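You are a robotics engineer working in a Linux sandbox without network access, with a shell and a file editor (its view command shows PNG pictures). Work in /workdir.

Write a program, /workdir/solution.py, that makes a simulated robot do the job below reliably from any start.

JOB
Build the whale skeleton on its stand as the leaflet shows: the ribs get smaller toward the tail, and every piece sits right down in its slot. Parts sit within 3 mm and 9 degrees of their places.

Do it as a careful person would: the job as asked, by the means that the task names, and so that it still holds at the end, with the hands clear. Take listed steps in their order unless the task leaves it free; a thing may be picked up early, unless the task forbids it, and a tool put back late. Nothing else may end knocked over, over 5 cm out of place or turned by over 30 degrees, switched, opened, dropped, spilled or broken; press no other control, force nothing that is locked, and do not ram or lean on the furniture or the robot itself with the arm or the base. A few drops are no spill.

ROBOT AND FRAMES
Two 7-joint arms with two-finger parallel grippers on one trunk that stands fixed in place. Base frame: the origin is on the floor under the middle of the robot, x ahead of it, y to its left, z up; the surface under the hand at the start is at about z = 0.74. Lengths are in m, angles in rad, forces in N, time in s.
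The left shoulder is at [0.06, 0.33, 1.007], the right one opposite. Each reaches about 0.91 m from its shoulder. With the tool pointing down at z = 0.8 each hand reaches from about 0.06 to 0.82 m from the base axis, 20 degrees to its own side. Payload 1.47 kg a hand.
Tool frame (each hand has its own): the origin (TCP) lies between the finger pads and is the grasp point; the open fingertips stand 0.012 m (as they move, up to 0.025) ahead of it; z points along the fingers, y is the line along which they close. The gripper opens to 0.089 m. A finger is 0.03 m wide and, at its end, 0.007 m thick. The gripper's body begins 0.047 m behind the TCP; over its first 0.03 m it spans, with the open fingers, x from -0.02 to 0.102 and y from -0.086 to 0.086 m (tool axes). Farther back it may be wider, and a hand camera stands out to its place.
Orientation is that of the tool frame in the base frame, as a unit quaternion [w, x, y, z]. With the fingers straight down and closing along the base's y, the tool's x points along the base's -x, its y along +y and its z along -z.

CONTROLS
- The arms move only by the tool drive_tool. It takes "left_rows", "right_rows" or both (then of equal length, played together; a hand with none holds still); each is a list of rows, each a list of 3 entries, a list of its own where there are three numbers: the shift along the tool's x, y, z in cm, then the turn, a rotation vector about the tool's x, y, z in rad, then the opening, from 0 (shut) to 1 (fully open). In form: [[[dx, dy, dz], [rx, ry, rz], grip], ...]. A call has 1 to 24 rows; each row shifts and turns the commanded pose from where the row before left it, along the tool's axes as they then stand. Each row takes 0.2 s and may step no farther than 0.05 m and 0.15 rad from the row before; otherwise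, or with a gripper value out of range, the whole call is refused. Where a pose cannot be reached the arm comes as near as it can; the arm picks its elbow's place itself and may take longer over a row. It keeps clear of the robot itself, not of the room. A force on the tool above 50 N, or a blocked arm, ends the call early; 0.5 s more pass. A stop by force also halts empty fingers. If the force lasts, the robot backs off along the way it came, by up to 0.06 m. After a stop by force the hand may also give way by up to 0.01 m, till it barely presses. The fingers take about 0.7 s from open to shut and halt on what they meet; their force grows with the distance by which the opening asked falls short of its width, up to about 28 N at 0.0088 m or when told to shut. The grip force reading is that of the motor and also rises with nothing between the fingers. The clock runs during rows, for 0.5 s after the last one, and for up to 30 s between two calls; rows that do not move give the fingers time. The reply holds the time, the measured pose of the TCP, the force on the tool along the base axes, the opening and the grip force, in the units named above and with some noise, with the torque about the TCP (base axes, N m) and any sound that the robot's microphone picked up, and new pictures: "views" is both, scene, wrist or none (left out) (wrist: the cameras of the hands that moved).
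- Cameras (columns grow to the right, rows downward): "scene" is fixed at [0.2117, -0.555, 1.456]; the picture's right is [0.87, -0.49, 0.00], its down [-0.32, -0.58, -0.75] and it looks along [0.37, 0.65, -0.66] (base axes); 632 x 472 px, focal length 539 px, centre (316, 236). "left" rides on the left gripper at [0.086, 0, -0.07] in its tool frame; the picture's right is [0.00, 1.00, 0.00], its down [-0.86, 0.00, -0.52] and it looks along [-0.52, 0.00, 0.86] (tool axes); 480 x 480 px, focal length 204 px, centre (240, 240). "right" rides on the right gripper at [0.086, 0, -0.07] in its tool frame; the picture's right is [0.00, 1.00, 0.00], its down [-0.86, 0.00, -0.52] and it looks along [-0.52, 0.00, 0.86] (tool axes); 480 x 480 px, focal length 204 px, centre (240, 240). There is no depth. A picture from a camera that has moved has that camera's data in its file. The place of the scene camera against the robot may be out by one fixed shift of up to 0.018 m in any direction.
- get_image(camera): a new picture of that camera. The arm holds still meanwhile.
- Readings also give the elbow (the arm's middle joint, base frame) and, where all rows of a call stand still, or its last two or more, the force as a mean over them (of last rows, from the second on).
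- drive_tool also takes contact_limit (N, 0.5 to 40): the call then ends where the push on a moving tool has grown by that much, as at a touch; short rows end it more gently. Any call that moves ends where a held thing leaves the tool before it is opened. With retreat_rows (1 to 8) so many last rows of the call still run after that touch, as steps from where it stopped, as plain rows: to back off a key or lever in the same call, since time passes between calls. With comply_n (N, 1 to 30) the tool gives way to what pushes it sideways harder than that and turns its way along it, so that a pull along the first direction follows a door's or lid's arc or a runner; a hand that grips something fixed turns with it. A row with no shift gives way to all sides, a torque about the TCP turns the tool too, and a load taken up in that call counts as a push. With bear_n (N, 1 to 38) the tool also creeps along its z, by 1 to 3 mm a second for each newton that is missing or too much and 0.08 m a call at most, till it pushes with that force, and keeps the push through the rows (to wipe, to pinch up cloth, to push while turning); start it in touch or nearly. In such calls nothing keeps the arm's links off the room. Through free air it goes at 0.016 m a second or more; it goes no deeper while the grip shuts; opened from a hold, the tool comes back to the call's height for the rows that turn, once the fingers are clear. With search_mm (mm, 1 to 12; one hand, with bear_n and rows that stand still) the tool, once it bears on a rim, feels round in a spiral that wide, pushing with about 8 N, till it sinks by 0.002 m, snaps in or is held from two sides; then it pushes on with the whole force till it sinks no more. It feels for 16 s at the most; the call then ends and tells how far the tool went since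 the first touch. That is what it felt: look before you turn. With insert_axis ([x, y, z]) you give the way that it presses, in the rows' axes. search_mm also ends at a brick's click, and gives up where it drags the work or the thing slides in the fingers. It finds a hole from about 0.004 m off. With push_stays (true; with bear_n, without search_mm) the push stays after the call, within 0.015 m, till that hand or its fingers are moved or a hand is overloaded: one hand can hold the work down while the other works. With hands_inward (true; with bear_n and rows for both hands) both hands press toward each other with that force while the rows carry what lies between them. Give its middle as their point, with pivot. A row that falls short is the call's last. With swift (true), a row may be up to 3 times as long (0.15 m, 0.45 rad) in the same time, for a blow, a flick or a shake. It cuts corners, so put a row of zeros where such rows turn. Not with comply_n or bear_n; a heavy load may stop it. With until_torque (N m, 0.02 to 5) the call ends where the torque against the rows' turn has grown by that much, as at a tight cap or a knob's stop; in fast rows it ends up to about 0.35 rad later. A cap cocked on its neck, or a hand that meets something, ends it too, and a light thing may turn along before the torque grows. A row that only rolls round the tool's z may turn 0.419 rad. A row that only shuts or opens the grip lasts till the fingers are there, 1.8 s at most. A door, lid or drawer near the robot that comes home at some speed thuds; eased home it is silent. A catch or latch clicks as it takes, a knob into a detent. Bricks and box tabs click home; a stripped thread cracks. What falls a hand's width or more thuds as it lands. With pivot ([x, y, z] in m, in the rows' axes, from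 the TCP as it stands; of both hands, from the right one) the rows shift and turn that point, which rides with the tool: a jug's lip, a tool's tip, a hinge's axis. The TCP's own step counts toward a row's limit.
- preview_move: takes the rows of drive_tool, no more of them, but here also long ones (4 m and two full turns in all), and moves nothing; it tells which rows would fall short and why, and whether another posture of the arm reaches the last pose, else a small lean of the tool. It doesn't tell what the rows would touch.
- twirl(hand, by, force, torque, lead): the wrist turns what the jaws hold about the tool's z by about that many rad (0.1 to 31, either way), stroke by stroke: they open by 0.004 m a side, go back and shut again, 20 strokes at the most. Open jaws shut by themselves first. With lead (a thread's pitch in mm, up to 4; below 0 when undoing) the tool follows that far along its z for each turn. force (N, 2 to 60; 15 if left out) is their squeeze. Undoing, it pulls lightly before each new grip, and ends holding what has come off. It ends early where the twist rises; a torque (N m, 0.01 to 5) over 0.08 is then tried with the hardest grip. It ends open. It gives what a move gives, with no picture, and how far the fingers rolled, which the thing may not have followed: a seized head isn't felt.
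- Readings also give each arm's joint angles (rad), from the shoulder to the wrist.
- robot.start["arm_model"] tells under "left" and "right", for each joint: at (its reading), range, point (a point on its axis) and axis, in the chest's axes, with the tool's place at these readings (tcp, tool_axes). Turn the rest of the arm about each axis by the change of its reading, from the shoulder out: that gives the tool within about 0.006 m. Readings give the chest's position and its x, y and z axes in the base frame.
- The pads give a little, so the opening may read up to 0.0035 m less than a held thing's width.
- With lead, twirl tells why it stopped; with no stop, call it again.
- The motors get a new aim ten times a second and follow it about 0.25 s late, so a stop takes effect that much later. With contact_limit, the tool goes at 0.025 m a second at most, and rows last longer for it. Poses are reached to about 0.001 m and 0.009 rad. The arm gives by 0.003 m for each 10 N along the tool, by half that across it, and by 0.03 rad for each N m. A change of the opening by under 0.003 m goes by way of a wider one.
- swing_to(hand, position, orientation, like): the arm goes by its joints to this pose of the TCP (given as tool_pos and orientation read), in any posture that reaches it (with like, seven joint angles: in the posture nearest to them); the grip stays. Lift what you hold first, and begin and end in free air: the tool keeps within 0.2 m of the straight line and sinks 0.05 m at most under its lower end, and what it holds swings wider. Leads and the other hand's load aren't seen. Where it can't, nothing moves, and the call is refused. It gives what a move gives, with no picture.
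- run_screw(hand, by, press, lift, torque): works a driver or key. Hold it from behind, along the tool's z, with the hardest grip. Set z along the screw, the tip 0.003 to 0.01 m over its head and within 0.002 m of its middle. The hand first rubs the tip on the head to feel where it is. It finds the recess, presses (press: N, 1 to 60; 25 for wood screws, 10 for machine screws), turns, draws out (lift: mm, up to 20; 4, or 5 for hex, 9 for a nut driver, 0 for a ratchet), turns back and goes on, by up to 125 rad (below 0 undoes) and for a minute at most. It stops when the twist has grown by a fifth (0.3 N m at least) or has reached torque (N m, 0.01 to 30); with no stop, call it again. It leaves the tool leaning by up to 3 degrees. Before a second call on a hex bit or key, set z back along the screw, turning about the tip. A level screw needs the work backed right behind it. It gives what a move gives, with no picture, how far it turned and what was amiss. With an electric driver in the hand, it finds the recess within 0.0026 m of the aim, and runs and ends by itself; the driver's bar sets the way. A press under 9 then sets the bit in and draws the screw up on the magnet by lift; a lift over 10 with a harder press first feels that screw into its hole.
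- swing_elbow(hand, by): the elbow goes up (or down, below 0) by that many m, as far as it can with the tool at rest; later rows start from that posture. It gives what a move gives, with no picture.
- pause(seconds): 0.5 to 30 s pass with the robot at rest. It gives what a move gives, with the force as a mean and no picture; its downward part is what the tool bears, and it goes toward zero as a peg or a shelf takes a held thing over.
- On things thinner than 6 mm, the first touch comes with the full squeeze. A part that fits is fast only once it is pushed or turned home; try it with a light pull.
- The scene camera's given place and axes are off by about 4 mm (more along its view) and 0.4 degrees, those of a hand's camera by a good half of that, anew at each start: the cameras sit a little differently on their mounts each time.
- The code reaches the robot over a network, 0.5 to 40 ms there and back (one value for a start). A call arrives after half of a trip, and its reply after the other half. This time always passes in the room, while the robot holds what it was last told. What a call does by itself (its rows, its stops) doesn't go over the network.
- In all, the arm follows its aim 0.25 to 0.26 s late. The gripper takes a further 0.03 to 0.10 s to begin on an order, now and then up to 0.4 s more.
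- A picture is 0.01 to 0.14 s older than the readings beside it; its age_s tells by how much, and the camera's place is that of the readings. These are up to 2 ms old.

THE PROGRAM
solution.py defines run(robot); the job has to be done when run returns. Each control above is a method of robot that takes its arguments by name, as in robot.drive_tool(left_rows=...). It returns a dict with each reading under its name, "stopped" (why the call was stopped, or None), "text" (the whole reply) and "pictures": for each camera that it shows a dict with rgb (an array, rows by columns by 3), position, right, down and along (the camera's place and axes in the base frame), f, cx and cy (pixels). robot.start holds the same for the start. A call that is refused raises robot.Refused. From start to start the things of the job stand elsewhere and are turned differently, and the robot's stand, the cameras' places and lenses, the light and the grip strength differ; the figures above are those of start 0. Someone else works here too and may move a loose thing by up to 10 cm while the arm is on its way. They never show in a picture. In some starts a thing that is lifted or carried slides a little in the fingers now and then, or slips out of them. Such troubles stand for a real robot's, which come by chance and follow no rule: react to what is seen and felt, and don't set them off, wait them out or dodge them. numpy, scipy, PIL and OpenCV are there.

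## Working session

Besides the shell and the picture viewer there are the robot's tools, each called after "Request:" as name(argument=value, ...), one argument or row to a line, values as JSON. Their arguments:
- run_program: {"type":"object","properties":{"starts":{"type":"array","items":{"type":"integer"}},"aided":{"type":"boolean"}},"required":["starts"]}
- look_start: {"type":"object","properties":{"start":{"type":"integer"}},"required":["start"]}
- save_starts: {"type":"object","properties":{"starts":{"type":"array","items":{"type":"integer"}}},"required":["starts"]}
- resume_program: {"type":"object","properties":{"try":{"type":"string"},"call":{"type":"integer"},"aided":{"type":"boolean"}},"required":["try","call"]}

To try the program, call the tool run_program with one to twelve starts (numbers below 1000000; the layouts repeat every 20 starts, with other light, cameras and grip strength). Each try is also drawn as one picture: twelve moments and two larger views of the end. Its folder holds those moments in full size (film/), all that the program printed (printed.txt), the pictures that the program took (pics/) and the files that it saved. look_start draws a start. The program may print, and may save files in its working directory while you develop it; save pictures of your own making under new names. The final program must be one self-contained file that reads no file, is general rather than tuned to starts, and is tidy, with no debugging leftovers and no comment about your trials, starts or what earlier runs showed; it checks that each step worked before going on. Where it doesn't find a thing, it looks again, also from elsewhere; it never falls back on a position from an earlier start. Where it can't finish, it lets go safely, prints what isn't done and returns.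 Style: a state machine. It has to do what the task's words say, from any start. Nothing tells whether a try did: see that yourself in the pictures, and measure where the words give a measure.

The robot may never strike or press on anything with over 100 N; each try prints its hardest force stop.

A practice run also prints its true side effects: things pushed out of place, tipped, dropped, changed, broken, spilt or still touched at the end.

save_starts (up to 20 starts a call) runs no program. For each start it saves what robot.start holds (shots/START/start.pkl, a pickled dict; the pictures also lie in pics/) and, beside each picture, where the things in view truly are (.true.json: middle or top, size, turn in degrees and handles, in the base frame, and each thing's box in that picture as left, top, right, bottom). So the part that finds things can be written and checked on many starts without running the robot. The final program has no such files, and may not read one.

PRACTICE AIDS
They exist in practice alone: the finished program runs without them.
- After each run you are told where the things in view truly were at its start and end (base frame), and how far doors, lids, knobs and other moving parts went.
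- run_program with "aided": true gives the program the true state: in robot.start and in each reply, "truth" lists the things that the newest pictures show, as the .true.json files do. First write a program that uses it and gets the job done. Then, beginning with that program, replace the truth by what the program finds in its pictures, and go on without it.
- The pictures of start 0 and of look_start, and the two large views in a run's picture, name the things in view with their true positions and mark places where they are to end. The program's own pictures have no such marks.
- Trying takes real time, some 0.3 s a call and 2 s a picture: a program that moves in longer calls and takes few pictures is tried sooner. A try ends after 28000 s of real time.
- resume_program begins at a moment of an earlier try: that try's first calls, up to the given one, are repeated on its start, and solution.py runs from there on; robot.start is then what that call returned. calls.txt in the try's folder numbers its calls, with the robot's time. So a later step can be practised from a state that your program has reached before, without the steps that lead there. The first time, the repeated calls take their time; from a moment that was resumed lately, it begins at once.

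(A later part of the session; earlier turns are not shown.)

```bash
cd /workdir && cat src/d_hand.py src/e_arm.py src/f_plan.py
```

```text
# ---------------------------------------------------------------- the hand's shape

CAMERA = frame((86, 0, -70), np.array([(0, 1, 0), (-0.8557, 0, -0.5174), (-0.5174, 0, 0.8557)]).T)
PAD_HALF_WIDTH = 16.0


def fingertip(opening):
    """How far the fingertips stand ahead of the tool's origin."""
    return -25.2 + np.sqrt(50 ** 2 - (opening / 2 - 11) ** 2)


def hand_boxes(inner, outer=None):
    """Low and high corners of boxes round the hand, as the fingers move between two openings."""
    outer = inner if outer is None else outer
    tip = fingertip(np.clip(22, inner, outer))
    near, far = inner / 2, outer / 2
    finger = [(-12.5, near, -17, 12.5, far + 7, tip), (-15, near, -17, 15, far + 7, tip - 1.2),
              (-16, near, -17, 16, far + 7, tip - 3), (-9, near, -17, 9, far + 13, tip - 9),
              (-15, near, -30, 15, far + 24, -17), (-15, near, -45, 15, min(far + 38, 86), -30),
              (-15, near, -85, 15, min(far + 50, 86), -45)]
    other = [(x0, -y1, z0, x1, -y0, z1) for x0, y0, z0, x1, y1, z1 in finger]
    body = [(-39, -57, -190, 39, 57, -41), (-58, -18, -115, -33, 18, -72), (33, -17, -130, 106, 17, -63),
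            (-70, -70, -300, 70, 70, -190)]
    return np.array(finger + other + body, float).reshape(-1, 2, 3)


def box_corners(boxes):
    picks = np.array(list(itertools.product((0, 1), repeat=3)))
    return boxes[:, picks, np.arange(3)]


def lowest_point(tool, boxes):
    return transform(tool, box_corners(boxes))[..., 2].min()


def free_advance(tool, boxes, points, margin):
    """How far the hand can go on along its z before it comes within margin of a point."""
    local = transform(invert(tool), points)
    local = local[(np.abs(local[:, :2]) < 110).all(axis=1) & (local[:, 2] < 80)][:, None]
    within = ((local[..., :2] > boxes[:, 0, :2] - margin) & (local[..., :2] < boxes[:, 1, :2] + margin)).all(axis=2)
    within &= local[..., 2] > boxes[:, 0, 2]
    return (local[..., 2] - boxes[:, 1, 2] - margin)[within].min(initial=50.0)


def hand_touches(tool, boxes, points, margin):
    local = transform(invert(tool), points)
    local = local[(np.abs(local[:, :2]) < 110 + margin).all(axis=1) & (local[:, 2] < 26 + margin)][:, None]
    return ((local > boxes[:, 0] - margin) & (local < boxes[:, 1] + margin)).all(axis=2).any()


# ---------------------------------------------------------------- arms

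class Chain:
    """The kinematics of one arm, for many postures at once."""

    ELBOW_STRAIGHT = 0.47  # rad; the controller stretches the arm no farther
    JOINT_MARGIN = 0.08

    def __init__(self, start, side):
        model = start['arm_model'][side]
        self.chest = frame(np.array(start['chest position']) * 1000, np.array(start['chest axes']).T)
        self.rest = np.array(model['at'])
        self.points = np.array(model['point']) * 1000
        self.axes = unit(np.array(model['axis']))
        self.tool = frame(np.array(model['tcp']) * 1000, np.array(model['tool_axes']).T)
        self.low, self.high = (np.array(model['range']) + [self.JOINT_MARGIN, -self.JOINT_MARGIN]).T
        self.low[3] = self.ELBOW_STRAIGHT
        self.shoulder = transform(self.chest, self.points[0])

    def forward(self, postures):
        """Tool poses, and a point and the direction of each joint's axis."""
        count = len(postures)
        link = np.tile(self.chest, (count, 1, 1))
        points, axes = np.empty((2, count, 7, 3))
        for k, (point, axis) in enumerate(zip(self.points, self.axes)):
            points[:, k] = link[:, :3, :3] @ point + link[:, :3, 3]
            axes[:, k] = link[:, :3, :3] @ axis
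            angle = (postures[:, k] - self.rest[k])[:, None, None]
            cross = np.cross(np.eye(3), axis)
            joint = np.tile(np.eye(4), (count, 1, 1))
            joint[:, :3, :3] += np.sin(angle) * cross + (1 - np.cos(angle)) * (cross @ cross)
            joint[:, :3, 3] = point - joint[:, :3, :3] @ point
            link = link @ joint
        return link @ self.tool, points, axes

    def solve(self, poses):
        """Elbow-up postures for the poses, and which of them are reached."""
        poses = np.asarray(poses)
        wrist = poses[:, :3, 3] - 200 * poses[:, :3, 2] - self.shoulder
        postures = np.tile([0, 0.3, 0, 1.7, 0, 1.1, 0], (len(poses), 1))
        postures[:, 0] = np.arctan2(wrist[:, 1], wrist[:, 0]) * np.sign(self.axes[0, 2])
        for count in range(30):
            tool, points, axes = self.forward(postures)
            twist = Rotation.from_matrix(poses[:, :3, :3] @ tool[:, :3, :3].swapaxes(1, 2)).as_rotvec()
            if count == 0:
                postures[:, 6] = np.sum(twist * axes[:, 6], axis=1)
                continue
            error = np.c_[(poses[:, :3, 3] - tool[:, :3, 3]) / 300, twist, -0.05 * postures[:, 2] * (count < 24)]
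            if count > 8 and np.abs(error[:, :6]).max() < 2e-4:
                break
            jacobian = np.zeros((len(poses), 7, 7))
            jacobian[:, :3] = np.cross(axes, tool[:, None, :3, 3] - points).swapaxes(1, 2) / 300
            jacobian[:, 3:6] = axes.swapaxes(1, 2)
            jacobian[:, 6, 2] = 0.05
            normal = jacobian.swapaxes(1, 2) @ jacobian + 2e-4 * np.eye(7)
            step = np.linalg.solve(normal, jacobian.swapaxes(1, 2) @ error[..., None])[..., 0]
            postures += step / np.maximum(1, np.abs(step).max(axis=1, keepdims=True) / 0.4)
            postures[:, 6] = (postures[:, 6] + np.pi) % (2 * np.pi) - np.pi
            postures[:, :6] = np.clip(postures[:, :6], self.low[:6], self.high[:6])
        reached = (np.abs(error[:, :6]).max(axis=1) < 2e-3) & (np.abs(postures[:, 6]) < self.high[6])
        return postures, reached

    def can_follow(self, poses):
        """Whether the arm goes through all poses without a change of posture."""
        postures, reached = self.solve(poses)
        return reached.all() and np.abs(np.diff(postures, axis=0)).max(initial=0) < 1.0


class Setback(Exception):
    """A step did not work; the machine goes on in the state named."""

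    def __init__(self, state, reason):
        super().__init__(reason)
        self.state = state


class Blocked(Setback):
    def __init__(self, reason):
        super().__init__('blocked', reason)


class Arm:
    """One arm with its gripper and camera."""

    FULL_OPENING = 89.0
    MAX_ROWS = 24

    def __init__(self, robot, side):
        self.robot, self.side = robot, side
        self.sign = 1 if side == 'left' else -1
        self.chain = Chain(robot.start, side)
        self.home = pointing_down((350, self.sign * 530, 1060), 0)
        self.mount = np.zeros(7)  # the camera's shift, turn and change of focal length
        self.mat_tone = None      # how the camera shows the mat
        self.grasp = None         # how it holds a piece
        self.read(robot.start)
        self.aim = self.pose
        self.opening = self.FULL_OPENING

    def read(self, reply):
        w, x, y, z = reply[self.side + '_orientation']
        axes = Rotation.from_quat([x, y, z, w]).as_matrix()
        self.pose = frame(np.array(reply[self.side + '_tool_pos']) * 1000, axes)
        self.width = reply[self.side + '_gripper_width'] * 1000
        self.posture = np.array(reply[self.side + '_joint angles'])

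    def look(self):
        return View(self, self.robot.get_image(camera=self.side)['pictures'][self.side])

    def drive(self, poses, **options):
        """One call with a row for each pose. Tells whether it ended at a touch."""
        steps = [offset(start, end) for start, end in zip([self.aim] + poses, poses)]
        rows = [[(step[:3] / 10).tolist(), step[3:].tolist(), self.opening / self.FULL_OPENING] for step in steps]
        reply = self.robot.drive_tool(**{self.side + '_rows': rows}, **options)
        self.read(reply)
        stopped = reply['stopped'] or ''
        short = 'out of reach' in reply['text'] or max(apart(poses[-1], self.pose)) > 6 and 'bear_n' not in options
        if stopped:
            line = [self.aim] + subdivide([self.aim] + poses, 0.3, 0.5)
            self.aim = min(line, key=lambda pose: sum(apart(pose, self.pose)))
        else:
            self.aim = poses[-1]
        if max(apart(self.aim, self.pose)) > 3 and (stopped or short):
            self.aim = self.pose
        if self.grasp and ('left the tool' in stopped or self.width < self.grasp.width - 4):
            raise Setback('dropped', 'the piece left the fingers')
        if 'as much as was asked' in stopped:
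            return True
        if stopped or short:
            raise Blocked(stopped or 'the arm fell short')
        return False

    def follow(self, poses, step=25, **options):
        """Goes through the poses in straight lines, by at most step a row. Tells whether it ended at a touch."""
        rows = subdivide([self.aim] + list(poses) + [poses[-1]], step, 7.5)
        return any(self.drive(rows[first:first + self.MAX_ROWS], **options) for first in range(0, len(rows), self.MAX_ROWS))

    def steer(self, goal, point=(0, 0, 0), step=2, **options):
        """A short move that brings a point of the tool's frame to where it is at the goal.

        Most of the arm's present error outlasts a short move, and all of its slant; both are allowed for.
        """
        error = (self.pose - self.aim)[:3] @ np.append(point, 0.8)
        return self.follow([frame(-error) @ goal], step, **options)

    def settle(self, goal, point, step=3, **options):
        """Steers until the point is right over or under its place. Tells whether it ended at a touch."""
        for _ in range(4):
            touched = self.steer(goal, point, step, **options)
            if touched or np.linalg.norm((transform(self.pose, point) - transform(goal, point))[:2]) < 0.8:
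                break
        return touched

    def slide(self, way):
        """A short, slow move sideways, bearing lightly on what lies under the hand."""
        self.follow([frame(way) @ self.aim], 0.5, bear_n=2, insert_axis=(-self.aim[2, :3]).tolist())
        self.aim = raised(self.aim, self.pose[2, 3] - self.aim[2, 3])

    def raise_elbow(self):
        with contextlib.suppress(self.robot.Refused):
            self.read(self.robot.swing_elbow(hand=self.side, by=0.3))

    def set_opening(self, opening):
        self.opening = float(np.clip(opening, 0, self.FULL_OPENING))
        self.drive([self.aim])

    def swing(self, pose):
        """Goes by the joints to the elbow-up posture for the pose. Tells whether the controller found a way."""
        x, y, z, w = Rotation.from_matrix(pose[:3, :3]).as_quat()
        posture = self.chain.solve([pose])[0][0]
        try:
            reply = self.robot.swing_to(hand=self.side, position=(pose[:3, 3] / 1000).tolist(),
                                        orientation=[w, x, y, z], like=posture.tolist())
        except self.robot.Refused:
            return False
        self.read(reply)
        if reply['stopped'] or max(apart(pose, self.pose)) > 8:
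            self.aim = self.pose
            raise Blocked(reply['stopped'] or 'the swing fell short')
        self.aim = pose
        return True


# ---------------------------------------------------------------- room to move

MARGIN = 9.0  # round a hand on its way, and round what it holds


class Space:
    """What the hands must keep clear of: points on things, a floor over the mat, and whatever stands round the mat."""

    def __init__(self, mat, points, floor):
        self.mat, self.points, self.floor = mat, points, floor
        self.top = max(floor, points[:, 2].max())
        self.tree = cKDTree(points)
        self.open_side = unit(transform(invert(mat.pose), np.zeros(3))[:2])

    def strays(self, points):
        """Whether a point leaves a funnel that opens upward from the mat, except toward the robot."""
        local = transform(invert(self.mat.pose), points)
        beyond = np.abs(local[:, :2]) - self.mat.half_size - 50 - 0.45 * local[:, 2:]
        return ((beyond > 0) & (np.sign(local[:, :2]) * self.open_side < 0.7)).any()

    def fits(self, tool, boxes, margin, held=None):
        """Whether there is room for the hand, and for the points of what it holds."""
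        corners = transform(tool, box_corners(boxes).reshape(-1, 3))
        if corners[:, 2].min() < self.floor + margin or self.strays(corners):
            return False
        if held is not None:
            points, gap = transform(tool, held), max(margin, 3)
            if points[:, 2].min() < self.floor + gap or self.tree.query(points, distance_upper_bound=gap)[0].min() < gap:
                return False
        return not hand_touches(tool, boxes, self.points, margin)

    def lets_rise(self, start, way, boxes, held=None):
        """Whether a way up from a tight place is free; the farther it leaves the plumb line, the more room it needs."""
        return all(self.fits(pose, boxes, min(MARGIN, 1 + np.linalg.norm((pose - start)[:2, 3]) / 2), held) for pose in way)

    def free_advance(self, tool, boxes, margin):
        to_floor = (lowest_point(tool, boxes) - self.floor - 0.8) / max(-tool[2, 2], 0.05)
        return min(to_floor, free_advance(tool, boxes, self.points, margin))


def lean(tool):
    return np.degrees(np.arccos(np.clip(-tool[2, 2], -1, 1)))


def lean_and_yaw(tool):
    """Splits a tool's orientation into a yaw about the vertical and a lean (rotation vector) after it."""
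    leaning = unit(np.cross(-UP, tool[:3, 2])) * np.radians(lean(tool))
    upright = Rotation.from_rotvec(-leaning).as_matrix() @ tool[:3, :3]
    return leaning, np.degrees(np.arctan2(upright[1, 0], upright[0, 0]))


def crossing(start, end, long_way):
    """Poses on the straight line between two, with the yaw going the short or the long way round."""
    (first_lean, first_yaw), (last_lean, last_yaw) = lean_and_yaw(start), lean_and_yaw(end)
    swing = (last_yaw - first_yaw + 180) % 360 - 180
    swing -= long_way * np.copysign(360, swing)
    line = end[:3, 3] - start[:3, 3]
    count = 2 + int(max(np.linalg.norm(line) / 20, abs(swing) / 7, np.linalg.norm(last_lean - first_lean) / 0.1))
    return [frame(start[:3, 3] + share * line,
                  Rotation.from_rotvec(first_lean + share * (last_lean - first_lean)).as_matrix())
            @ pointing_down((0, 0, 0), first_yaw + share * swing) for share in np.linspace(0, 1, count)]


def drawn_up(chain, pose, rise, inward):
    """The pose raised, and drawn toward the shoulder so that the arm still reaches it."""
    toward_shoulder = unit((chain.shoulder - pose[:3, 3]) * (1 - UP))
    return frame(rise * UP + inward * min(1, rise / 60) * toward_shoulder) @ pose


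def find_route(space, chain, start, end, boxes, held=None):
    """The lowest free way from start to end, as up, across and down; None if there is none."""
    def is_free(poses):
        return all(space.fits(pose, boxes, MARGIN, held) for pose in poses)

    for inward, extra in itertools.product((0, 45, 100), (0, 15, 30, 50, 75, 105, 140, 180)):
        first, last = (drawn_up(chain, pose, max(start[2, 3], end[2, 3]) + extra - pose[2, 3], inward) for pose in (start, end))
        up, down = subdivide([start, first], 10, 5), subdivide([end, last], 10, 5)[::-1]
        if not (is_free([first, last]) and space.lets_rise(start, up, boxes, held) and space.lets_rise(end, down, boxes, held)):
            continue
        for long_way in (False, True):
            across = crossing(first, last, long_way)
            if chain.can_follow([start] + up + across + down + [end]):
                if is_free(across):
                    return [first] * 2 * (len(up) > 1) + across + [last] * 2 * (len(down) > 1) + [end]
                break
    return None


def find_climb(space, chain, pose, boxes):
    """The lowest pose over this one from which a swing is safe; None if the way up is not free."""
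    rise = space.top + 60 - lowest_point(pose, boxes)
    if rise <= 0:
        return pose
    for inward in (0, 45, 100, 160):
        way = subdivide([pose, drawn_up(chain, pose, rise, inward)], 12, 5)
        if chain.can_follow(way) and space.lets_rise(pose, way, boxes):
            return way[-1]
    return None


def travel(space, arm, goal):
    """Brings the hand to the goal and tells whether there was a way.

    An empty hand makes long moves by a swing, which also brings a drifted elbow back up.
    """
    def by_rows():
        route = find_route(space, arm.chain, arm.aim, goal, boxes, arm.grasp and arm.grasp.held())
        if route:
            arm.follow(route, 22 if arm.grasp else 35)
        return bool(route)

    def by_swing():
        first, last = (find_climb(space, arm.chain, pose, boxes) for pose in (arm.aim, goal))
        if first is None or last is None:
            return False
        if first is not arm.aim:
            arm.follow([first], 35)
        if not arm.swing(last):
            return False
        arm.follow([goal], 30)
        return True

    if arm.grasp:
        boxes = hand_boxes(arm.width)
        return by_rows()
    boxes = hand_boxes(*sorted((arm.width, arm.opening)))
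    distance, degrees = apart(arm.aim, goal)
    gentle = distance < 300 and degrees < 50 and np.abs(arm.chain.solve([goal])[0][0] - arm.posture)[[2, 4, 6]].max() < 0.9
    if gentle and abs(arm.posture[2]) < 0.35:
        return by_rows() or by_swing()
    return by_swing() or by_rows()


# ---------------------------------------------------------------- grasps

HOVER = 50.0  # back along the fingers, before a grasp
ABOVE = 12.0  # over the first possible touch, before a piece goes in
DROP = 2.5    # over its seat, where a piece is let go
EASE = 6.0    # how much wider than the piece the fingers open to let go


class Grasp:
    """A way to take a piece and to set it down: the tool's pose in the piece's frame, and the piece's goal."""

    def __init__(self, piece, width, opening, tool, goal, cost):
        self.piece, self.width, self.opening, self.tool, self.goal, self.cost = piece, width, opening, tool, goal, cost
        self.arm = None

    @property
    def take(self):
        return self.piece.pose @ self.tool

    @property
    def put(self):
        return self.goal @ self.tool

    @property
    def origin(self):
        """The piece's origin in the tool's frame."""
        return invert(self.tool)[:3, 3]

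    def held(self):
        """Points of the piece in the tool's frame."""
        return transform(invert(self.tool), self.piece.kind.surface)

    def lifted(self, space):
        """The tool's pose once the piece is clear of what it rested on; None if it does not come clear."""
        poses = (raised(self.take, height) for height in range(20, 70, 8))
        return next((pose for pose in poses if space.fits(pose, hand_boxes(self.width), 3, self.held())), None)


def list_grasps(space, piece, goals):
    """All grasps that have room both where the piece is and at one of the goals."""
    grasps = []
    leans = (0, 15, -15, 30, -30, 45, -45, 60, -60, 75, -75, 90, -90)
    for hold, degrees, half_turn in itertools.product(piece.kind.holds, leans, (0, 180)):
        turned = hold.frame @ turn('y', degrees) @ turn('z', half_turn)
        if lean(piece.pose @ turned) > 70:
            continue
        patch = transform(invert(turned) @ hold.frame, hold.patch)
        squeezed = hand_boxes(hold.width + 1.5)
        releasing = hand_boxes(hold.width, hold.width + EASE)
        for aside, play in itertools.product(hold.aside + np.arange(-20, 13, 4), (14, 7)):
            tool = turned @ shift(-aside, 0, -fingertip(hold.width))
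            on_pads = np.abs(patch[:, 0] + aside) < PAD_HALF_WIDTH - 1
            if on_pads.sum() < 14:
                continue
            opening = hold.width + play
            advance = min(patch[:, 2].max() + (6 if piece.kind in FLAT_KINDS else 0.5),
                          free_advance(tool, squeezed[:14], piece.kind.surface, 0.1) + 1.0,
                          free_advance(tool, squeezed[14:], piece.kind.surface, 2.0),
                          space.free_advance(piece.pose @ tool, hand_boxes(hold.width, opening), 1.5))
            for goal in goals:
                if lean(goal @ tool) > 95:
                    continue
                reach = min(advance, space.free_advance(raised(goal @ tool, DROP), releasing, 1.0))
                area = np.sum(on_pads & (patch[:, 2] < reach))
                if area < 14 or reach < patch[:, 2].min() + 2.5:
                    continue
                cost = (hold.cost + np.log(len(patch) / area) + abs(aside - hold.aside) / 20 + (14 - play) / 20
                        + (lean(piece.pose @ tool) / 50) ** 2 + (lean(goal @ tool) / 50) ** 2
                        + 0.05 * max(0, patch[:, 2].max() + 6 - reach))
                grasps.append(Grasp(piece, hold.width, opening, tool @ shift(z=reach), goal, cost))
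    return grasps


def choose_grasp(space, arms, grasps):
    """The best of the grasps with which one arm can fetch the piece and bring it to its goal; None if there is none."""
    options = []
    for arm in arms if grasps else ():
        stations = np.array([[grasp.take, grasp.put, grasp.take @ shift(z=-HOVER),
                              raised(grasp.put, grasp.piece.kind.depth + 25)] for grasp in grasps])
        postures, reached = arm.chain.solve(stations.reshape(-1, 4, 4))
        postures = postures.reshape(-1, 4, 7)
        across = (-arm.sign * stations[..., 1, 3]).max(axis=1)
        roll = np.abs(postures[:, 0, 6] - postures[:, 1, 6])
        strain = (0.1 * roll + 0.4 * np.maximum(0, roll - 2) + 0.3 * np.maximum(0, 1.0 - postures[..., 3]).sum(axis=1)
                  + np.maximum(0, across - 100) / 400)
        options += [(grasps[k].cost + strain[k], k, arm)
                    for k in np.flatnonzero(reached.reshape(-1, 4).all(axis=1) & (across < 290))]
    for _, k, arm in sorted(options, key=lambda option: option[0])[:30]:
        grasp = grasps[k]
        depth, releasing = grasp.piece.kind.depth, hand_boxes(grasp.width, grasp.width + EASE)
        lifted = grasp.lifted(space)
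        if (lifted is not None
                and find_climb(space, arm.chain, grasp.take @ shift(z=-HOVER), hand_boxes(grasp.opening)) is not None
                and all(space.fits(raised(grasp.put, height), releasing, 0.5) for height in np.arange(DROP, depth + 30, 8))
                and find_route(space, arm.chain, lifted, raised(grasp.put, depth + ABOVE), hand_boxes(grasp.width), grasp.held())):
            grasp.arm = arm
            return grasp
    return None


# ---------------------------------------------------------------- places to look from

CLEAR_SIGHT = np.array([-0.326, 0.0, 0.945])  # tool axes; the middle of what the fingers leave of the picture


def list_lookouts(space, arm, eye, target, pitches):
    """The best few tool poses that have the camera at eye and the target well in sight."""
    sight = unit(target - eye)
    poses = [pointing_down(eye, yaw) @ turn('y', pitch) @ shift(*-CAMERA[:3, 3])
             for yaw in range(0, 360, 15) for pitch in pitches]
    postures, reached = arm.chain.solve(poses)
    aside = np.degrees(np.arccos(np.clip([sight @ pose[:3, :3] @ CLEAR_SIGHT for pose in poses], -1, 1)))
    costs = ((aside / 15) ** 2 + (np.array([lean(pose) for pose in poses]) / 20) ** 2
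             + 0.25 * np.abs(postures[:, 6] - arm.posture[6]) + np.maximum(0, np.abs(postures[:, 6]) - 2.7))
    usable = (poses[k] for k in np.argsort(costs) if reached[k] and aside[k] < 28 and arm.sign * poses[k][1, 3] > -290
              and space.fits(poses[k], hand_boxes(arm.width), 10, arm.grasp and arm.grasp.held()))
    return itertools.islice(usable, 3)


def look_from(space, arm, eye, target, pitches=(0, -15, 15, -30, 30)):
    """A list with the view from eye, or from as near to it as the arm comes; empty if it comes nowhere near."""
    for rise, inward in ((0, 0), (0, 45), (40, 45), (0, 100)):
        nearer = eye + rise * UP + inward * unit((arm.chain.shoulder - eye) * (1 - UP))
        if any(travel(space, arm, pose) for pose in list_lookouts(space, arm, nearer, target, pitches)):
            return [arm.look()]
    return []
```

```bash
cd /workdir && cat src/g_view.py src/h_fit.py
```

```text
# ---------------------------------------------------------------- pictures

OPPONENT = np.array([unit(np.array(row, float)) for row in ((1, 1, 1), (1, -1, 0), (1, 1, -2))], np.float32)


def sample(image, pixels, interpolation=cv2.INTER_LINEAR):
    """The image's values at a grid of places."""
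    return cv2.remap(image, (pixels - 0.5).astype(np.float32), None, interpolation, borderMode=cv2.BORDER_REPLICATE)


def ramp(values, low, high):
    return np.clip((values - low) / (high - low), 0, 1)


def tones(rgb):
    """Per pixel, the logarithms of red over green, of green over blue, and of green."""
    red, green, blue = np.log(cv2.GaussianBlur(rgb, (0, 0), 0.6) + 4).transpose(2, 0, 1)
    return np.dstack([red - green, green - blue, green])


class View:
    """A picture from a hand's camera."""

    PALM_SLOPE = 0.73  # below this the gripper's body fills the picture

    def __init__(self, arm, picture):
        self.arm = arm
        axes = np.array([picture[key] for key in ('right', 'down', 'along')], float).T
        self.tool = frame(arm.pose[:3, 3], Rotation.from_matrix(axes @ CAMERA[:3, :3].T).as_matrix())
        self.focal, self.centre = picture['f'], np.array([picture['cx'], picture['cy']])
        self.rgb = np.asarray(picture['rgb'], np.float32)
        self.fingers = hand_boxes(arm.width)[:14]
        self.limits = np.array([self.rgb.shape[1] - 4, self.centre[1] + self.PALM_SLOPE * self.focal])

    def camera(self, mount=None):
        return nudged(self.tool @ CAMERA, (self.arm.mount if mount is None else mount)[:6])

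    @property
    def eye(self):
        return self.camera()[:3, 3]

    def project(self, points, mount=None):
        mount = self.arm.mount if mount is None else mount
        local = transform(invert(self.camera(mount)), points)
        return self.centre + self.focal * (1 + mount[6]) * local[..., :2] / np.maximum(local[..., 2:], 1.0)

    def rays(self, pixels):
        slopes = (pixels - self.centre) / (self.focal * (1 + self.arm.mount[6]))
        return np.c_[slopes, np.ones(len(slopes))] @ self.camera()[:3, :3].T

    def on_level(self, pixels, height):
        """Where the rays through the pixels meet a level plane."""
        rays = self.rays(pixels)
        return self.eye + rays * (height - self.eye[2]) / np.minimum(rays[:, 2:], -0.05)

    def behind_fingers(self, points):
        eye = transform(invert(self.tool), self.eye)
        sight = transform(invert(self.tool), points)[:, None, None] - eye + 1e-9
        shares = (self.fingers - eye) / sight
        enter, leave = shares.min(axis=2).max(axis=2), shares.max(axis=2).min(axis=2)
        return ((enter < leave) & (enter < 1) & (leave > 0)).any(axis=1)

    def sees(self, points, pieces=()):
        """Which points are in the picture, with neither the hand nor one of the pieces in front."""
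        pixels, eye = self.project(points), self.eye
        seen = ((pixels > 4) & (pixels < self.limits)).all(axis=1)
        seen[seen] = ~self.behind_fingers(points[seen])
        sights = unit(points - eye)
        for piece in pieces:
            to_middle = piece.middle - eye
            if not (seen & (np.linalg.norm(np.cross(sights, to_middle), axis=1) < piece.kind.radius)).any():
                continue
            inverse = invert(piece.pose)
            for plate in piece.kind.plates:
                seen[seen] = ~plate.blocks(transform(inverse, points[seen]), transform(inverse, eye))
        return seen

    def uncovered(self, pieces=()):
        """A mask of the pixels that show neither the hand nor one of the pieces."""
        covered = np.zeros(self.rgb.shape[:2], np.uint8)
        covered[int(self.limits[1]):] = 1
        for corners in box_corners(self.fingers):
            cv2.fillConvexPoly(covered, cv2.convexHull(self.project(transform(self.tool, corners)).astype(np.int32)), 1)
        for piece in pieces:
            for plate in piece.kind.plates:
                for z in np.linspace(plate.bottom, plate.top, 4):
                    loops = [transform(piece.pose @ shift(z=z), np.pad(loop, ((0, 0), (0, 1)))) for loop in plate.loops]
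                    cv2.fillPoly(covered, [self.project(loop).astype(np.int32) for loop in loops], 1)
        return cv2.dilate(covered, np.ones((3, 3)), borderValue=1) == 0

    def colours(self):
        """How much each pixel looks like each material, judged against the mat's tone."""
        red, yellow, light = (tones(self.rgb) - self.arm.mat_tone).transpose(2, 0, 1)
        pale = ramp(yellow - 0.73 * red + 0.06 * light, -0.25, -0.19)
        darker = cv2.morphologyEx(light, cv2.MORPH_BLACKHAT, cv2.getStructuringElement(cv2.MORPH_ELLIPSE, (41, 41)))
        grey = ramp(red - yellow, 0.08, 0.2) * ramp(red, 0.36, 0.3) * ramp(yellow, 0.06, 0.0)
        return {'mat': ramp(np.hypot(red, yellow), 0.16, 0.1),
                'wood': ramp(red, 0.12, 0.26) * ramp(yellow + 0.1 * np.maximum(light, 0), 0.02, 0.08) * pale,
                'stained': ramp(red, 0.26, 0.34) * (1 - pale),
                'black': np.maximum(grey, ramp(darker, 0.25, 0.7) * ramp(red + yellow, 0.6, 0.45))}

    def standing_out(self):
        """How much each pixel differs from its wider surroundings."""
        difference = tones(self.rgb) - tones(np.float32(cv2.medianBlur(np.uint8(self.rgb), 51)))
        return ramp(np.linalg.norm(difference * [3, 3, 1], axis=2), 0.12, 0.28)

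    def covered_by(self, pose, half_size):
        """A mask of the pixels in which a level rectangle lies."""
        pixels = np.indices(self.rgb.shape[1::-1]).T.reshape(-1, 2) + 0.5
        inside = np.abs(transform(invert(pose), self.on_level(pixels, pose[2, 3]))[:, :2]) < half_size
        return inside.all(axis=1).reshape(self.rgb.shape[:2])

    def grain(self):
        """Per pixel, the products xx, xy and yy of the gradient, which level off at clear edges."""
        smooth = cv2.GaussianBlur(self.rgb, (0, 0), 0.6) @ OPPONENT.T * np.float32([0.5, 1.5, 1.5])
        x, y = (cv2.Sobel(smooth, cv2.CV_32F, *order, scale=1 / 8) for order in ((1, 0), (0, 1)))
        products = np.dstack([(a * b).sum(axis=2) for a, b in ((x, x), (x, y), (y, y))])
        return products / (products[..., :1] + products[..., 2:] + (1.5 + 0.06 * smooth[..., :1]) ** 2)

# ---------------------------------------------------------------- fitting shapes to pictures

RANDOM = np.random.default_rng(0)
BRIGHTNESS_WEIGHT = {'wood': 0.4, 'black': 0.8, 'stained': 0.1}  # the base's edges have a dark bevel


def motions(steps):
    """A pose for each row of shifts and rotation vectors."""
    poses = np.tile(np.eye(4), (len(steps), 1, 1))
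    poses[:, :3, :3], poses[:, :3, 3] = Rotation.from_rotvec(steps[:, 3:]).as_matrix(), steps[:, :3]
    return poses


def transform_each(poses, points):
    return points @ poses[:, :3, :3].swapaxes(1, 2) + poses[:, None, :3, 3]


class Leeway:
    """How far something may have moved: spreads along and about the axes of a pivot frame."""

    def __init__(self, pivot, shifts, turns):
        self.pivot = pivot
        self.spread = np.maximum(np.r_[shifts, np.radians(turns)], 1e-5)

    def motions(self, deviations):
        """The motions, in the robot's frame, for deviations that are counted in spreads."""
        return self.pivot @ motions(np.atleast_2d(deviations) * self.spread) @ invert(self.pivot)


class Outline:
    """Points on those edges of a piece that a view shows, and where the picture has them."""

    SPACING = 2.5  # pixels
    SHARED_ERROR = 0.15  # the part of a point's variance that all points of its edge have in common

    def __init__(self, view, piece, others):
        self.view, self.colour = view, piece.kind.colour
        starts, ends = transform(piece.pose, piece.kind.edges[:2])
        first, second = piece.kind.edges[2:] @ piece.pose[:3, :3].T
        first_faces, second_faces = (((view.eye - starts) * normals).sum(axis=1) > 0 for normals in (first, second))
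        outer = first_faces != second_faces
        shown = outer | first_faces & ((first * second).sum(axis=1) < 0.6)
        lengths = np.linalg.norm(view.project(ends) - view.project(starts), axis=1)
        counts = (np.minimum(lengths, 600) / self.SPACING).astype(int) * shown
        edge = np.repeat(np.arange(len(counts)), counts)
        share = (np.arange(len(edge)) - np.repeat(np.cumsum(counts) - counts, counts) + 0.5) / counts[edge]
        points = starts[edge] + share[:, None] * (ends - starts)[edge]
        seen = view.sees(points, others)
        self.points, self.edge, self.outer = points[seen], edge[seen], outer[edge[seen]]
        self.pixels = view.project(self.points)
        along, outward = (view.project(self.points + 0.01 * unit(direction)[self.edge]) - self.pixels
                          for direction in (ends - starts, first + second))
        self.tangents = unit(along)
        normals = self.tangents[:, ::-1] * [1, -1]
        self.normals = normals * np.sign((normals * outward).sum(axis=1) + 1e-12)[:, None]

    def __len__(self):
        return len(self.points)

    def agreement(self, moves, step=1):
        """For each motion, how many of the points lie on edges of the right direction and colour."""
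        pixels = self.view.project(transform_each(moves, self.points[::step]))
        normals, outer = self.normals[::step], self.outer[::step]
        x, y = normals.T
        edge = (sample(self.view.grain, pixels) * np.c_[1.5 * x * x - 0.5, 3 * x * y, 1.5 * y * y - 0.5]).sum(axis=2)
        inside, outside = (sample(self.view.colours[self.colour], pixels + side * outer[:, None] * normals)
                           for side in (-1.6, 1.6))
        return len(self) * (edge * (0.3 + 0.7 * inside) + 0.4 * (inside - outside) + 0.3 * (inside - 1)).mean(axis=1)

    def measure(self, reach):
        """Finds the picture's edge within reach pixels of each point, and how much to trust it."""
        steps = np.arange(-reach - 1, reach + 1.01, 0.25)
        lines = self.pixels[:, None] + steps[:, None] * self.normals[:, None]
        profiles = sum(sample(self.view.rgb, lines + aside * self.tangents[:, None], cv2.INTER_CUBIC)
                       for aside in (-0.8, 0, 0.8)) / 3 @ OPPONENT.T * [BRIGHTNESS_WEIGHT[self.colour], 1, 1]
        slopes = np.linalg.norm(profiles[:, 6:] - profiles[:, :-6], axis=2)
        before, here, after, steps = slopes[:, :-2], slopes[:, 1:-1], slopes[:, 2:], steps[4:-4]
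        peaks = np.where((here >= before) & (here > after), here * np.exp(-0.5 * (steps / (0.6 * reach)) ** 2), 0)
        best = np.arange(len(self)), peaks.argmax(axis=1)
        bend = np.minimum(before[best] - 2 * here[best] + after[best], -1e-6)
        offsets = steps[best[1]] + np.clip(0.125 * (before[best] - after[best]) / bend, -0.25, 0.25)
        self.found = self.pixels + offsets[:, None] * self.normals
        _, near = cKDTree(self.pixels).query(self.found, k=[min(k, len(self)) for k in range(1, 6)])
        parallel = np.abs((self.normals[near] * self.normals[:, None]).sum(axis=2)) > 0.8
        to_rival = np.abs(((self.found[:, None] - self.pixels[near]) * self.normals[near]).sum(axis=2))
        lead = np.where(parallel & (self.edge[near] != self.edge[:, None]), to_rival, 99).min(axis=1) - np.abs(offsets)
        self.weights = (peaks[best] > 0) * ramp(here[best], 2, 10) * ramp(lead, 0, 2.5)
        self.weights /= 1 + self.SHARED_ERROR * np.bincount(self.edge, self.weights)[self.edge]

    def errors(self, move, mount=None):
        return ((self.view.project(transform(move, self.points), mount) - self.found) * self.normals).sum(axis=1)


def outlines_of(views, pieces, others=(), reach=None):
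    outlines = [Outline(view, piece, [*pieces, *others]) for view in views for piece in pieces]
    outlines = [outline for outline in outlines if len(outline) > 3]
    for outline in outlines if reach else ():
        outline.measure(reach)
    return outlines


def robust_solve(errors, weights, start, tolerance):
    """Least squares on pixel errors, for unknowns that are counted in spreads of their prior."""
    unknowns = start.copy()
    first = errors(unknowns)
    jacobian = np.array([errors(unknowns + 1e-3 * step) - first for step in np.eye(len(start))]).T / 1e-3
    for _ in range(6):
        left = first + jacobian @ (unknowns - start)
        weighted = jacobian.T * weights / (1 + (left / tolerance) ** 2) / (0.25 + tolerance ** 2)
        information = weighted @ jacobian + np.eye(len(start))
        unknowns -= np.linalg.solve(information, weighted @ left + unknowns)
    return unknowns, np.linalg.inv(information)


class Fit:
    """The one motion of some pieces, within a leeway, that best agrees with the views."""

    STRAYING = 0.004  # what a squared spread of deviation costs, against the share of agreeing points

    def __init__(self, views, pieces, leeway, others=(), tries=3):
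        self.views, self.pieces, self.leeway = views, pieces, leeway
        self.others = [other for other in others if other not in pieces]
        results = [self.refine(start) for start in self.rough_starts(tries)]
        self.score, self.count, deviations, covariance = max(
            results, key=lambda result: result[0] - self.STRAYING * result[2] @ result[2])
        self.motion = leeway.motions(deviations)[0]
        self.pose = self.motion @ pieces[0].pose
        self.deviation = deviations * leeway.spread
        self.doubt = np.sqrt(np.diag(covariance)) * leeway.spread

    def rough_starts(self, count):
        """A few distinct deviations that agree best with the pictures."""
        outlines = outlines_of(self.views, self.pieces, self.others)
        points = np.vstack([outline.points for outline in outlines] + [self.leeway.pivot[:3, 3]])

        def ranked(pool):
            moves = self.leeway.motions(pool)
            agreement = sum(outline.agreement(moves, 1 + len(points) // 500) for outline in outlines) / len(points)
            return pool[np.argsort(self.STRAYING * (pool ** 2).sum(axis=1) - agreement)]

        pool = RANDOM.normal(size=(500, 6)) * RANDOM.uniform(0.1, 1.5, (500, 1))
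        for width in (0.35, 0.15):
            pool = ranked(pool)[:25]
            pool = np.vstack([pool, (pool + width * RANDOM.normal(size=(10, 25, 6))).reshape(-1, 6)])
        pool = ranked(pool)[:100]
        places = transform_each(self.leeway.motions(pool), points[::10])
        chosen = [0]
        for k in range(len(pool)):
            if len(chosen) < count and np.linalg.norm(places[chosen] - places[k], axis=2).mean(axis=1).min() > 1.5:
                chosen.append(k)
        return pool[chosen]

    def refine(self, deviations):
        def move(unknowns):
            return self.leeway.motions(unknowns)[0] @ invert(motion)

        for reach in (2.5, 1.75, 1.25):
            motion = self.leeway.motions(deviations)[0]
            moved = [Piece(piece.kind, motion @ piece.pose) for piece in self.pieces]
            outlines = outlines_of(self.views, moved, self.others, reach)
            if not outlines:
                return 0.0, 0, np.zeros(6), np.eye(6)
            deviations, covariance = robust_solve(
                lambda unknowns: np.concatenate([outline.errors(move(unknowns)) for outline in outlines]),
                np.concatenate([outline.weights for outline in outlines]), deviations, reach / 4)
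        count = sum(map(len, outlines))
        score = sum(outline.agreement(move(deviations)[None])[0] for outline in outlines) / (count + 10)
        return score, count, deviations, covariance


MOUNT_SPREAD = np.array([2.5, 2.5, 2.5, 0.004, 0.004, 0.004, 0.004])


def calibrate(views, arms, base):
    """Finds how the cameras sit on their mounts, with the base's pose. Tells the share of edge points that fit."""
    leeway, first_pose = Leeway(base.pose, (5, 5, 5), (0.02, 0.02, 3)), base.pose

    def unpack(unknowns):
        return leeway.motions(unknowns[:6])[0] @ first_pose, dict(zip(arms, unknowns[6:].reshape(-1, 7) * MOUNT_SPREAD))

    def errors(unknowns):
        pose, mounts = unpack(unknowns)
        return np.concatenate([outline.errors(pose @ invert(base.pose), mounts[outline.view.arm]) for outline in outlines])

    unknowns = np.concatenate([np.zeros(6)] + [arm.mount / MOUNT_SPREAD for arm in arms])
    for reach in (6, 4, 3, 2, 1.5, 1.5):
        outlines = outlines_of(views, [base], (), reach)
        unknowns, _ = robust_solve(errors, np.concatenate([outline.weights for outline in outlines]), unknowns, reach / 4)
        share = np.mean(np.abs(errors(unknowns)) < 0.6)
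        base.pose, mounts = unpack(unknowns)
        for arm in arms:
            arm.mount = mounts[arm]
    return share
```

```bash
cd /workdir && cat src/i_find.py src/j_scene.py
```

```text
# ---------------------------------------------------------------- finding things

TABLE_HEIGHT = 740.0  # roughly, as the task gives it


def largest_region(mask):
    labels, count = ndimage.label(mask)
    return labels == 1 + np.argmax(np.bincount(labels.ravel(), minlength=2)[1:]) if count else mask


def find_mat_tone(view):
    """The tone of the largest green patch in the picture; None if there is none."""
    tone = tones(view.rgb)
    lit = view.uncovered() & (tone[..., 2] > 3.2)
    if lit.sum() < 5000:
        return None
    patch = largest_region(lit & (tone[..., 0] < min(np.percentile(tone[lit, 0], 4) + 0.1, -0.08)))
    return np.median(tone[patch], axis=0) if patch.sum() > 4000 else None


def level_map(views, colour, height, cell):
    """Points on a level plane within the arms' reach, and the share of the views that show the colour there."""
    points = np.mgrid[0:1100:cell, -900:900:cell, 0:1].transpose(1, 2, 3, 0)[:, :, 0] + height * UP
    votes, count = np.zeros((2, *points.shape[:2]))
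    for view in views:
        pixels = view.project(points)
        usable = sample(np.float32(view.uncovered()), pixels) * (np.linalg.norm(points - view.eye, axis=2) < 750)
        votes += usable * sample(view.colours[colour], pixels)
        count += usable
    return points, votes / np.maximum(count, 0.9)


def bounding_rectangle(points):
    """The pose, with y along the longer sides and to the robot's left, and the half size of a box round level points."""
    middle, size, degrees = cv2.minAreaRect(np.float32(points[:, :2]))
    degrees = (degrees + 90 * (size[0] > size[1]) + 90) % 180 - 90
    return shift(*middle, points[0, 2]) @ turn('z', degrees), np.sort(size) / 2


class Mat:
    def __init__(self, pose, half_size):
        self.pose, self.half_size = pose, half_size


def find_mat(views, height):
    points, share = level_map(views, 'mat', height, 4)
    region = largest_region(ndimage.binary_opening(ndimage.binary_closing(share > 0.45, iterations=3), iterations=3))
    return Mat(*bounding_rectangle(points[region])) if region.sum() > 4000 else None


def find_base(views, mat):
    """The base: the stained patch on the mat that best fits its shape; None if none does."""
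    fits = []
    for view in views:
        points, share = level_map([view], 'stained', mat.pose[2, 3] + BASE_HEIGHT, 3)
        on_mat = (np.abs(transform(invert(mat.pose), points)[..., :2]) < mat.half_size + 20).all(axis=2)
        region = largest_region(ndimage.binary_opening(on_mat & (share > 0.4), iterations=2))
        if region.sum() > 1000:
            pose = bounding_rectangle(points[region])[0]
            fits.append(Fit(views, [Piece(BASE, pose)], Leeway(pose, (8, 10, 8), (0.02, 0.02, 3))))
    best = max(fits, key=lambda fit: fit.score, default=None)
    return Piece(BASE, best.pose) if best and best.score > 0.3 else None


class Rest:
    """A family of poses at rest: an attitude, how far it may tilt, and how high over the mat its lowest point may be."""

    def __init__(self, attitude, tilt, lift):
        self.attitude, self.tilt, self.lift = attitude, tilt, lift

    def orientations(self, count):
        yaws = Rotation.from_rotvec(RANDOM.uniform(0, 2 * np.pi, (count, 1)) * UP)
        tilts = Rotation.from_rotvec(RANDOM.normal(0, np.radians(self.tilt), (count, 3)) * (1 - UP))
        flips = Rotation.from_rotvec(np.pi * RANDOM.integers(2, size=(count, 1)) * [0, 1, 0])
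        return (yaws * tilts).as_matrix() @ self.attitude[:3, :3] @ flips.as_matrix()


STANDING = Rest(ACROSS, 0, 0)
LYING = Rest(np.eye(4), 0, BASE_HEIGHT)
LEANING = Rest(np.eye(4), 15, BASE_HEIGHT)
ANYHOW = Rest(np.eye(4), 80, 150)


class Hull:
    """The cells of a box in which all views could have something of one colour, other than the known pieces."""

    CELL = 2.5

    def __init__(self, views, colour, mat, floor, half_size, height, known):
        self.mat = mat
        self.corner = floor @ shift(*-half_size) @ np.diag([self.CELL] * 3 + [1])
        shape = (np.r_[2 * half_size, height] / self.CELL).astype(int)
        usable = [view.uncovered([piece for piece in known if piece.kind.colour == colour]) for view in views]
        against = [1 - view.colours[colour] * np.maximum(view.covered_by(mat.pose, mat.half_size - 5), view.standing_out)
                   for view in views]
        self.cells = np.zeros(shape, np.float32)
        for cells in np.array_split(np.indices(shape, np.int16).reshape(3, -1).T, 40):
            misses, count = np.zeros((2, len(cells)), np.float32)
            for view, usable_here, against_here in zip(views, usable, against):
                pixels = view.project(transform(self.corner, cells + 0.5))
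                at = tuple(np.clip(pixels[:, ::-1], 0, np.array(view.rgb.shape[:2]) - 1).astype(int).T)
                misses += usable_here[at] * against_here[at]
                count += usable_here[at]
                cells, misses, count = (values[misses < 4] for values in (cells, misses, count))
            self.cells[tuple(cells.T)] = np.exp(-(misses / (0.5 + 0.08 * count)) ** 2) * ramp(count, 1, 3)
        for piece in known:
            self.clear(piece)

    def index(self, points):
        cells = np.floor(transform(invert(self.corner), points)).astype(int)
        inside = ((cells >= 0) & (cells < self.cells.shape)).all(axis=-1)
        return tuple(np.moveaxis(cells * inside[..., None], -1, 0)), inside

    def clear(self, piece):
        """Takes a piece, and a little round it, out of the hull."""
        taken = np.zeros(self.cells.shape, bool)
        taken[self.index(transform(piece.pose, piece.kind.surface))[0]] = True
        self.cells[ndimage.maximum_filter(taken, 3)] = 0

    def candidates(self, kind, rest, count):
        """Distinct poses of one family in which the kind fills the hull best."""
        filled = transform(self.corner, np.argwhere(self.cells > 0.5) + 0.5)
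        if len(filled) < 10:
            return []
        smooth = ndimage.gaussian_filter(self.cells, 0.6)
        inner, outer = template(kind, rest)

        def fill(poses, points):
            index, inside = self.index(transform_each(poses, points))
            return (smooth[index] * inside).mean(axis=1)

        def scores(poses):
            lowest = transform_each(poses, kind.edges[0])[..., 2].min(axis=1) - self.mat.pose[2, 3]
            misplaced = np.maximum(0, np.maximum(-lowest - 1, lowest - rest.lift - 1))
            return fill(poses, inner) - 0.7 * fill(poses, outer) - 0.05 * misplaced

        def guesses():
            poses = np.tile(np.eye(4), (30000, 1, 1))
            poses[:, :3, :3] = RANDOM.choice(rest.orientations(2000), len(poses))
            poses[:, :3, 3] = RANDOM.choice(filled, len(poses)) - (poses[:, :3, :3] @ RANDOM.choice(inner, len(poses))[..., None])[..., 0]
            if rest is STANDING:
                poses[:, 2, 3] = self.mat.pose[2, 3] - kind.surface[:, 1].min()
            for points, keep in ((inner[:6], 4000), (inner[6:26], 800)):
                poses = poses[np.argsort(-fill(poses, points))[:keep]]
            return poses[np.argsort(-scores(poses))[:30]]

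        poses = np.vstack([guesses() for _ in range(10)])
        best = scores(poses)
        freedom = np.array([0.7, 0.7, 0.7 * (rest.lift > 0), *np.array([rest.tilt > 0, rest.tilt > 0, 1]) / kind.radius])
        for width in np.geomspace(3, 0.7, 40):
            steps = motions(width * freedom * RANDOM.normal(size=(len(poses), 6)) * (RANDOM.random((len(poses), 6)) < 0.6))
            middles = transform_each(poses, kind.middle[None])[:, 0]
            steps[:, :3, 3] += middles - (steps[:, :3, :3] @ middles[..., None])[..., 0]
            trial_scores = scores(steps @ poses)
            better = trial_scores > best
            poses[better], best[better] = (steps @ poses)[better], trial_scores[better]
        chosen = []
        for pose in poses[np.argsort(-best)[:np.sum(best > 0.2)]]:
            if len(chosen) < count and all(mismatch(kind, pose, other) > 5 for other in chosen):
                chosen.append(pose)
        return chosen


def template(kind, rest):
    """Points on a piece and points just round it, without those that rails would hide."""
    plate = kind.plates[0]
    rim, normals = plate.rim(2.0)
    band = rim + 5 * normals
    band = band[cKDTree(rim).query(band)[0] > 4]
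    lowest = rim[:, 1].min() + RAIL_HEIGHT if rest is STANDING else -np.inf
    return (np.pad(RANDOM.choice(points[points[:, 1] > lowest], 70), ((0, 0), (0, 1))) for points in (plate.inside(1.0), band))


def mismatch(kind, first, second):
    """How far the corners of a piece move between two poses, as the root of the mean square."""
    corners = kind.edges[0]
    return min(np.sqrt(np.mean(np.sum((transform(first @ twin, corners) - transform(second, corners)) ** 2, axis=1)))
               for twin in kind.twins)


def fit_loose(views, piece, shifts, turns, others):
    """Fits a piece that is not held, in the views nearest to it."""
    nearest = sorted((view for view in views if view.sees(piece.middle[None])[0]),
                     key=lambda view: np.linalg.norm(view.eye - piece.middle))[:8]
    return Fit(nearest, [piece], Leeway(frame(piece.middle), shifts, turns), others)


def find_piece(views, hull, kind, known, rests):
    """A piece of one kind in the hull, checked against the edges in the views; None if there is none."""
    yaw = np.degrees(3 / kind.radius) + 1
    fits = []
    for rest in rests:
        tilt = 1.5 if rest is STANDING else 2 * yaw
        for pose in hull.candidates(kind, rest, 4):
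            piece = Piece(kind, pose)
            rails = [rails_of(piece)] if rest is STANDING else []
            fit = fit_loose(views, piece, (3, 3, 4 if rest.lift else 1), (tilt, tilt, yaw), known + rails)
            facing = sum(abs(unit(view.eye - piece.middle) @ fit.pose[:3, 2]) > 0.25 for view in fit.views)
            if fit.count > 100 and facing and not any(
                    other.kind is kind and mismatch(kind, fit.pose, other.pose) < 4 for other in known):
                fits.append(fit)
                if fit.score > 0.62 and rest is STANDING:
                    break
        if any(fit.score > 0.62 for fit in fits):
            break
    best = max(fits, key=lambda fit: fit.score, default=None)
    if not best or best.score < 0.5:
        return None
    if kind is SKULL:  # its outline is the same either way up, so the edges of its cap count too
        turned = fit_loose(views, Piece(kind, best.pose @ turn('y', 180)), (1, 1, 1), (1, 1, 1), known)
        best = max(best, turned, key=lambda fit: fit.score * np.sqrt(fit.count))
    return Piece(kind, best.pose)

# ---------------------------------------------------------------- what is known of the table

class Scene:
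    """The mat, the base, the racks, and the pieces that are not in a hand."""

    def __init__(self, mat, base):
        self.mat, self.base = mat, base
        self.pieces, self.racks = [], []
        self.unseen = 120.0  # how high over the mat things may stand that are not found yet

    def things(self):
        return [self.base, *self.pieces, *self.racks]

    def stand(self):
        """The base and all that is seated on it."""
        return [self.base] + [piece for piece in self.pieces if piece.step]

    def whale(self):
        """The spine and all that is seated on it."""
        return [piece for piece in self.pieces if piece.step and piece.kind is not LEG]

    def space(self, without=None):
        points = np.vstack([thing.surface for thing in self.things() if thing is not without])
        return Space(self.mat, points, self.mat.pose[2, 3] + self.unseen)

    def on_base(self, *point):
        return transform(self.base.pose, np.array(point, float))

    def on_mat(self, *point):
        return transform(self.mat.pose, np.array(point, float))

    def move_stand(self, motion):
        for piece in self.stand():
            piece.pose = motion @ piece.pose

    def take_stock(self, views, kinds):
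        """Finds the pieces in their racks, the largest first."""
        hulls = {colour: Hull(views, colour, self.mat, self.mat.pose, self.mat.half_size, self.unseen + 10, [self.base])
                 for colour in {kind.colour for kind in kinds}}
        for kind in sorted(kinds, key=lambda kind: -kind.radius):
            flat = kind in FLAT_KINDS
            piece = find_piece(views, hulls[kind.colour], kind, [self.base, *self.pieces], [LYING if flat else STANDING])
            if piece:
                hulls[kind.colour].clear(piece)
                self.pieces.append(piece)
                self.racks += [] if flat else [rails_of(piece)]
                if kind is SPINE and piece.pose[:3, 0] @ self.base.pose[:3, 1] < 0:
                    self.base.pose = self.base.pose @ turn('z', 180)
        self.unseen = 0.0

    def search(self, views, centre, kind):
        """A piece of the kind that is not known yet, lying anyhow round a point of the mat; None if there is none."""
        half_size = np.full(2, 110 + kind.radius)
        hull = Hull(views, kind.colour, self.mat, frame(centre - 10 * UP), half_size, 190, [self.base, *self.pieces])
        return find_piece(views, hull, kind, [self.base, *self.pieces], [STANDING, LYING, LEANING, ANYHOW])

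    def fit(self, views, pieces, point, shifts, turns, held=()):
        """Fits pieces as one, with a leeway along the base's axes and about a point."""
        return Fit(views, pieces, Leeway(frame(point, self.base.pose[:3, :3]), shifts, turns), [*self.things(), *held])

    def follow_stand(self, views, point, play, held=()):
        """Takes the stand to where the views show it, within some play of where it was. Tells whether they show it."""
        fit = self.fit(views, self.stand(), point, (play, play, 0.05), (0, 0, 0.4 * play), held)
        if fit.score > 0.4:
            self.move_stand(fit.motion)
        return fit.score > 0.4

    def tilt(self, views, end, held=()):
        """By how many degrees the whale is tipped over the front leg (end 1) or the rear leg (end -1)."""
        fit = self.fit(views, self.whale(), self.on_base(0, end * LEG_PLACE, LEG_HEIGHT), (0.6, 0.6, 0.2), (3, 1, 0.7), held)
        return abs(np.degrees(fit.deviation[3])) if fit.score > 0.35 else np.inf

    def is_level(self, views, tolerance, held=()):
        return not self.whale() or all(self.tilt(views, end, held) < tolerance for end in (1, -1))

    def fit_seated(self, views, piece, slack=1):
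        turns = slack * min(1.5, 100 / piece.kind.radius) * np.ones(3)
        return self.fit(views, [piece], piece.pose[:3, 3], slack * np.array([0.7, 0.7, 3]), turns)
```

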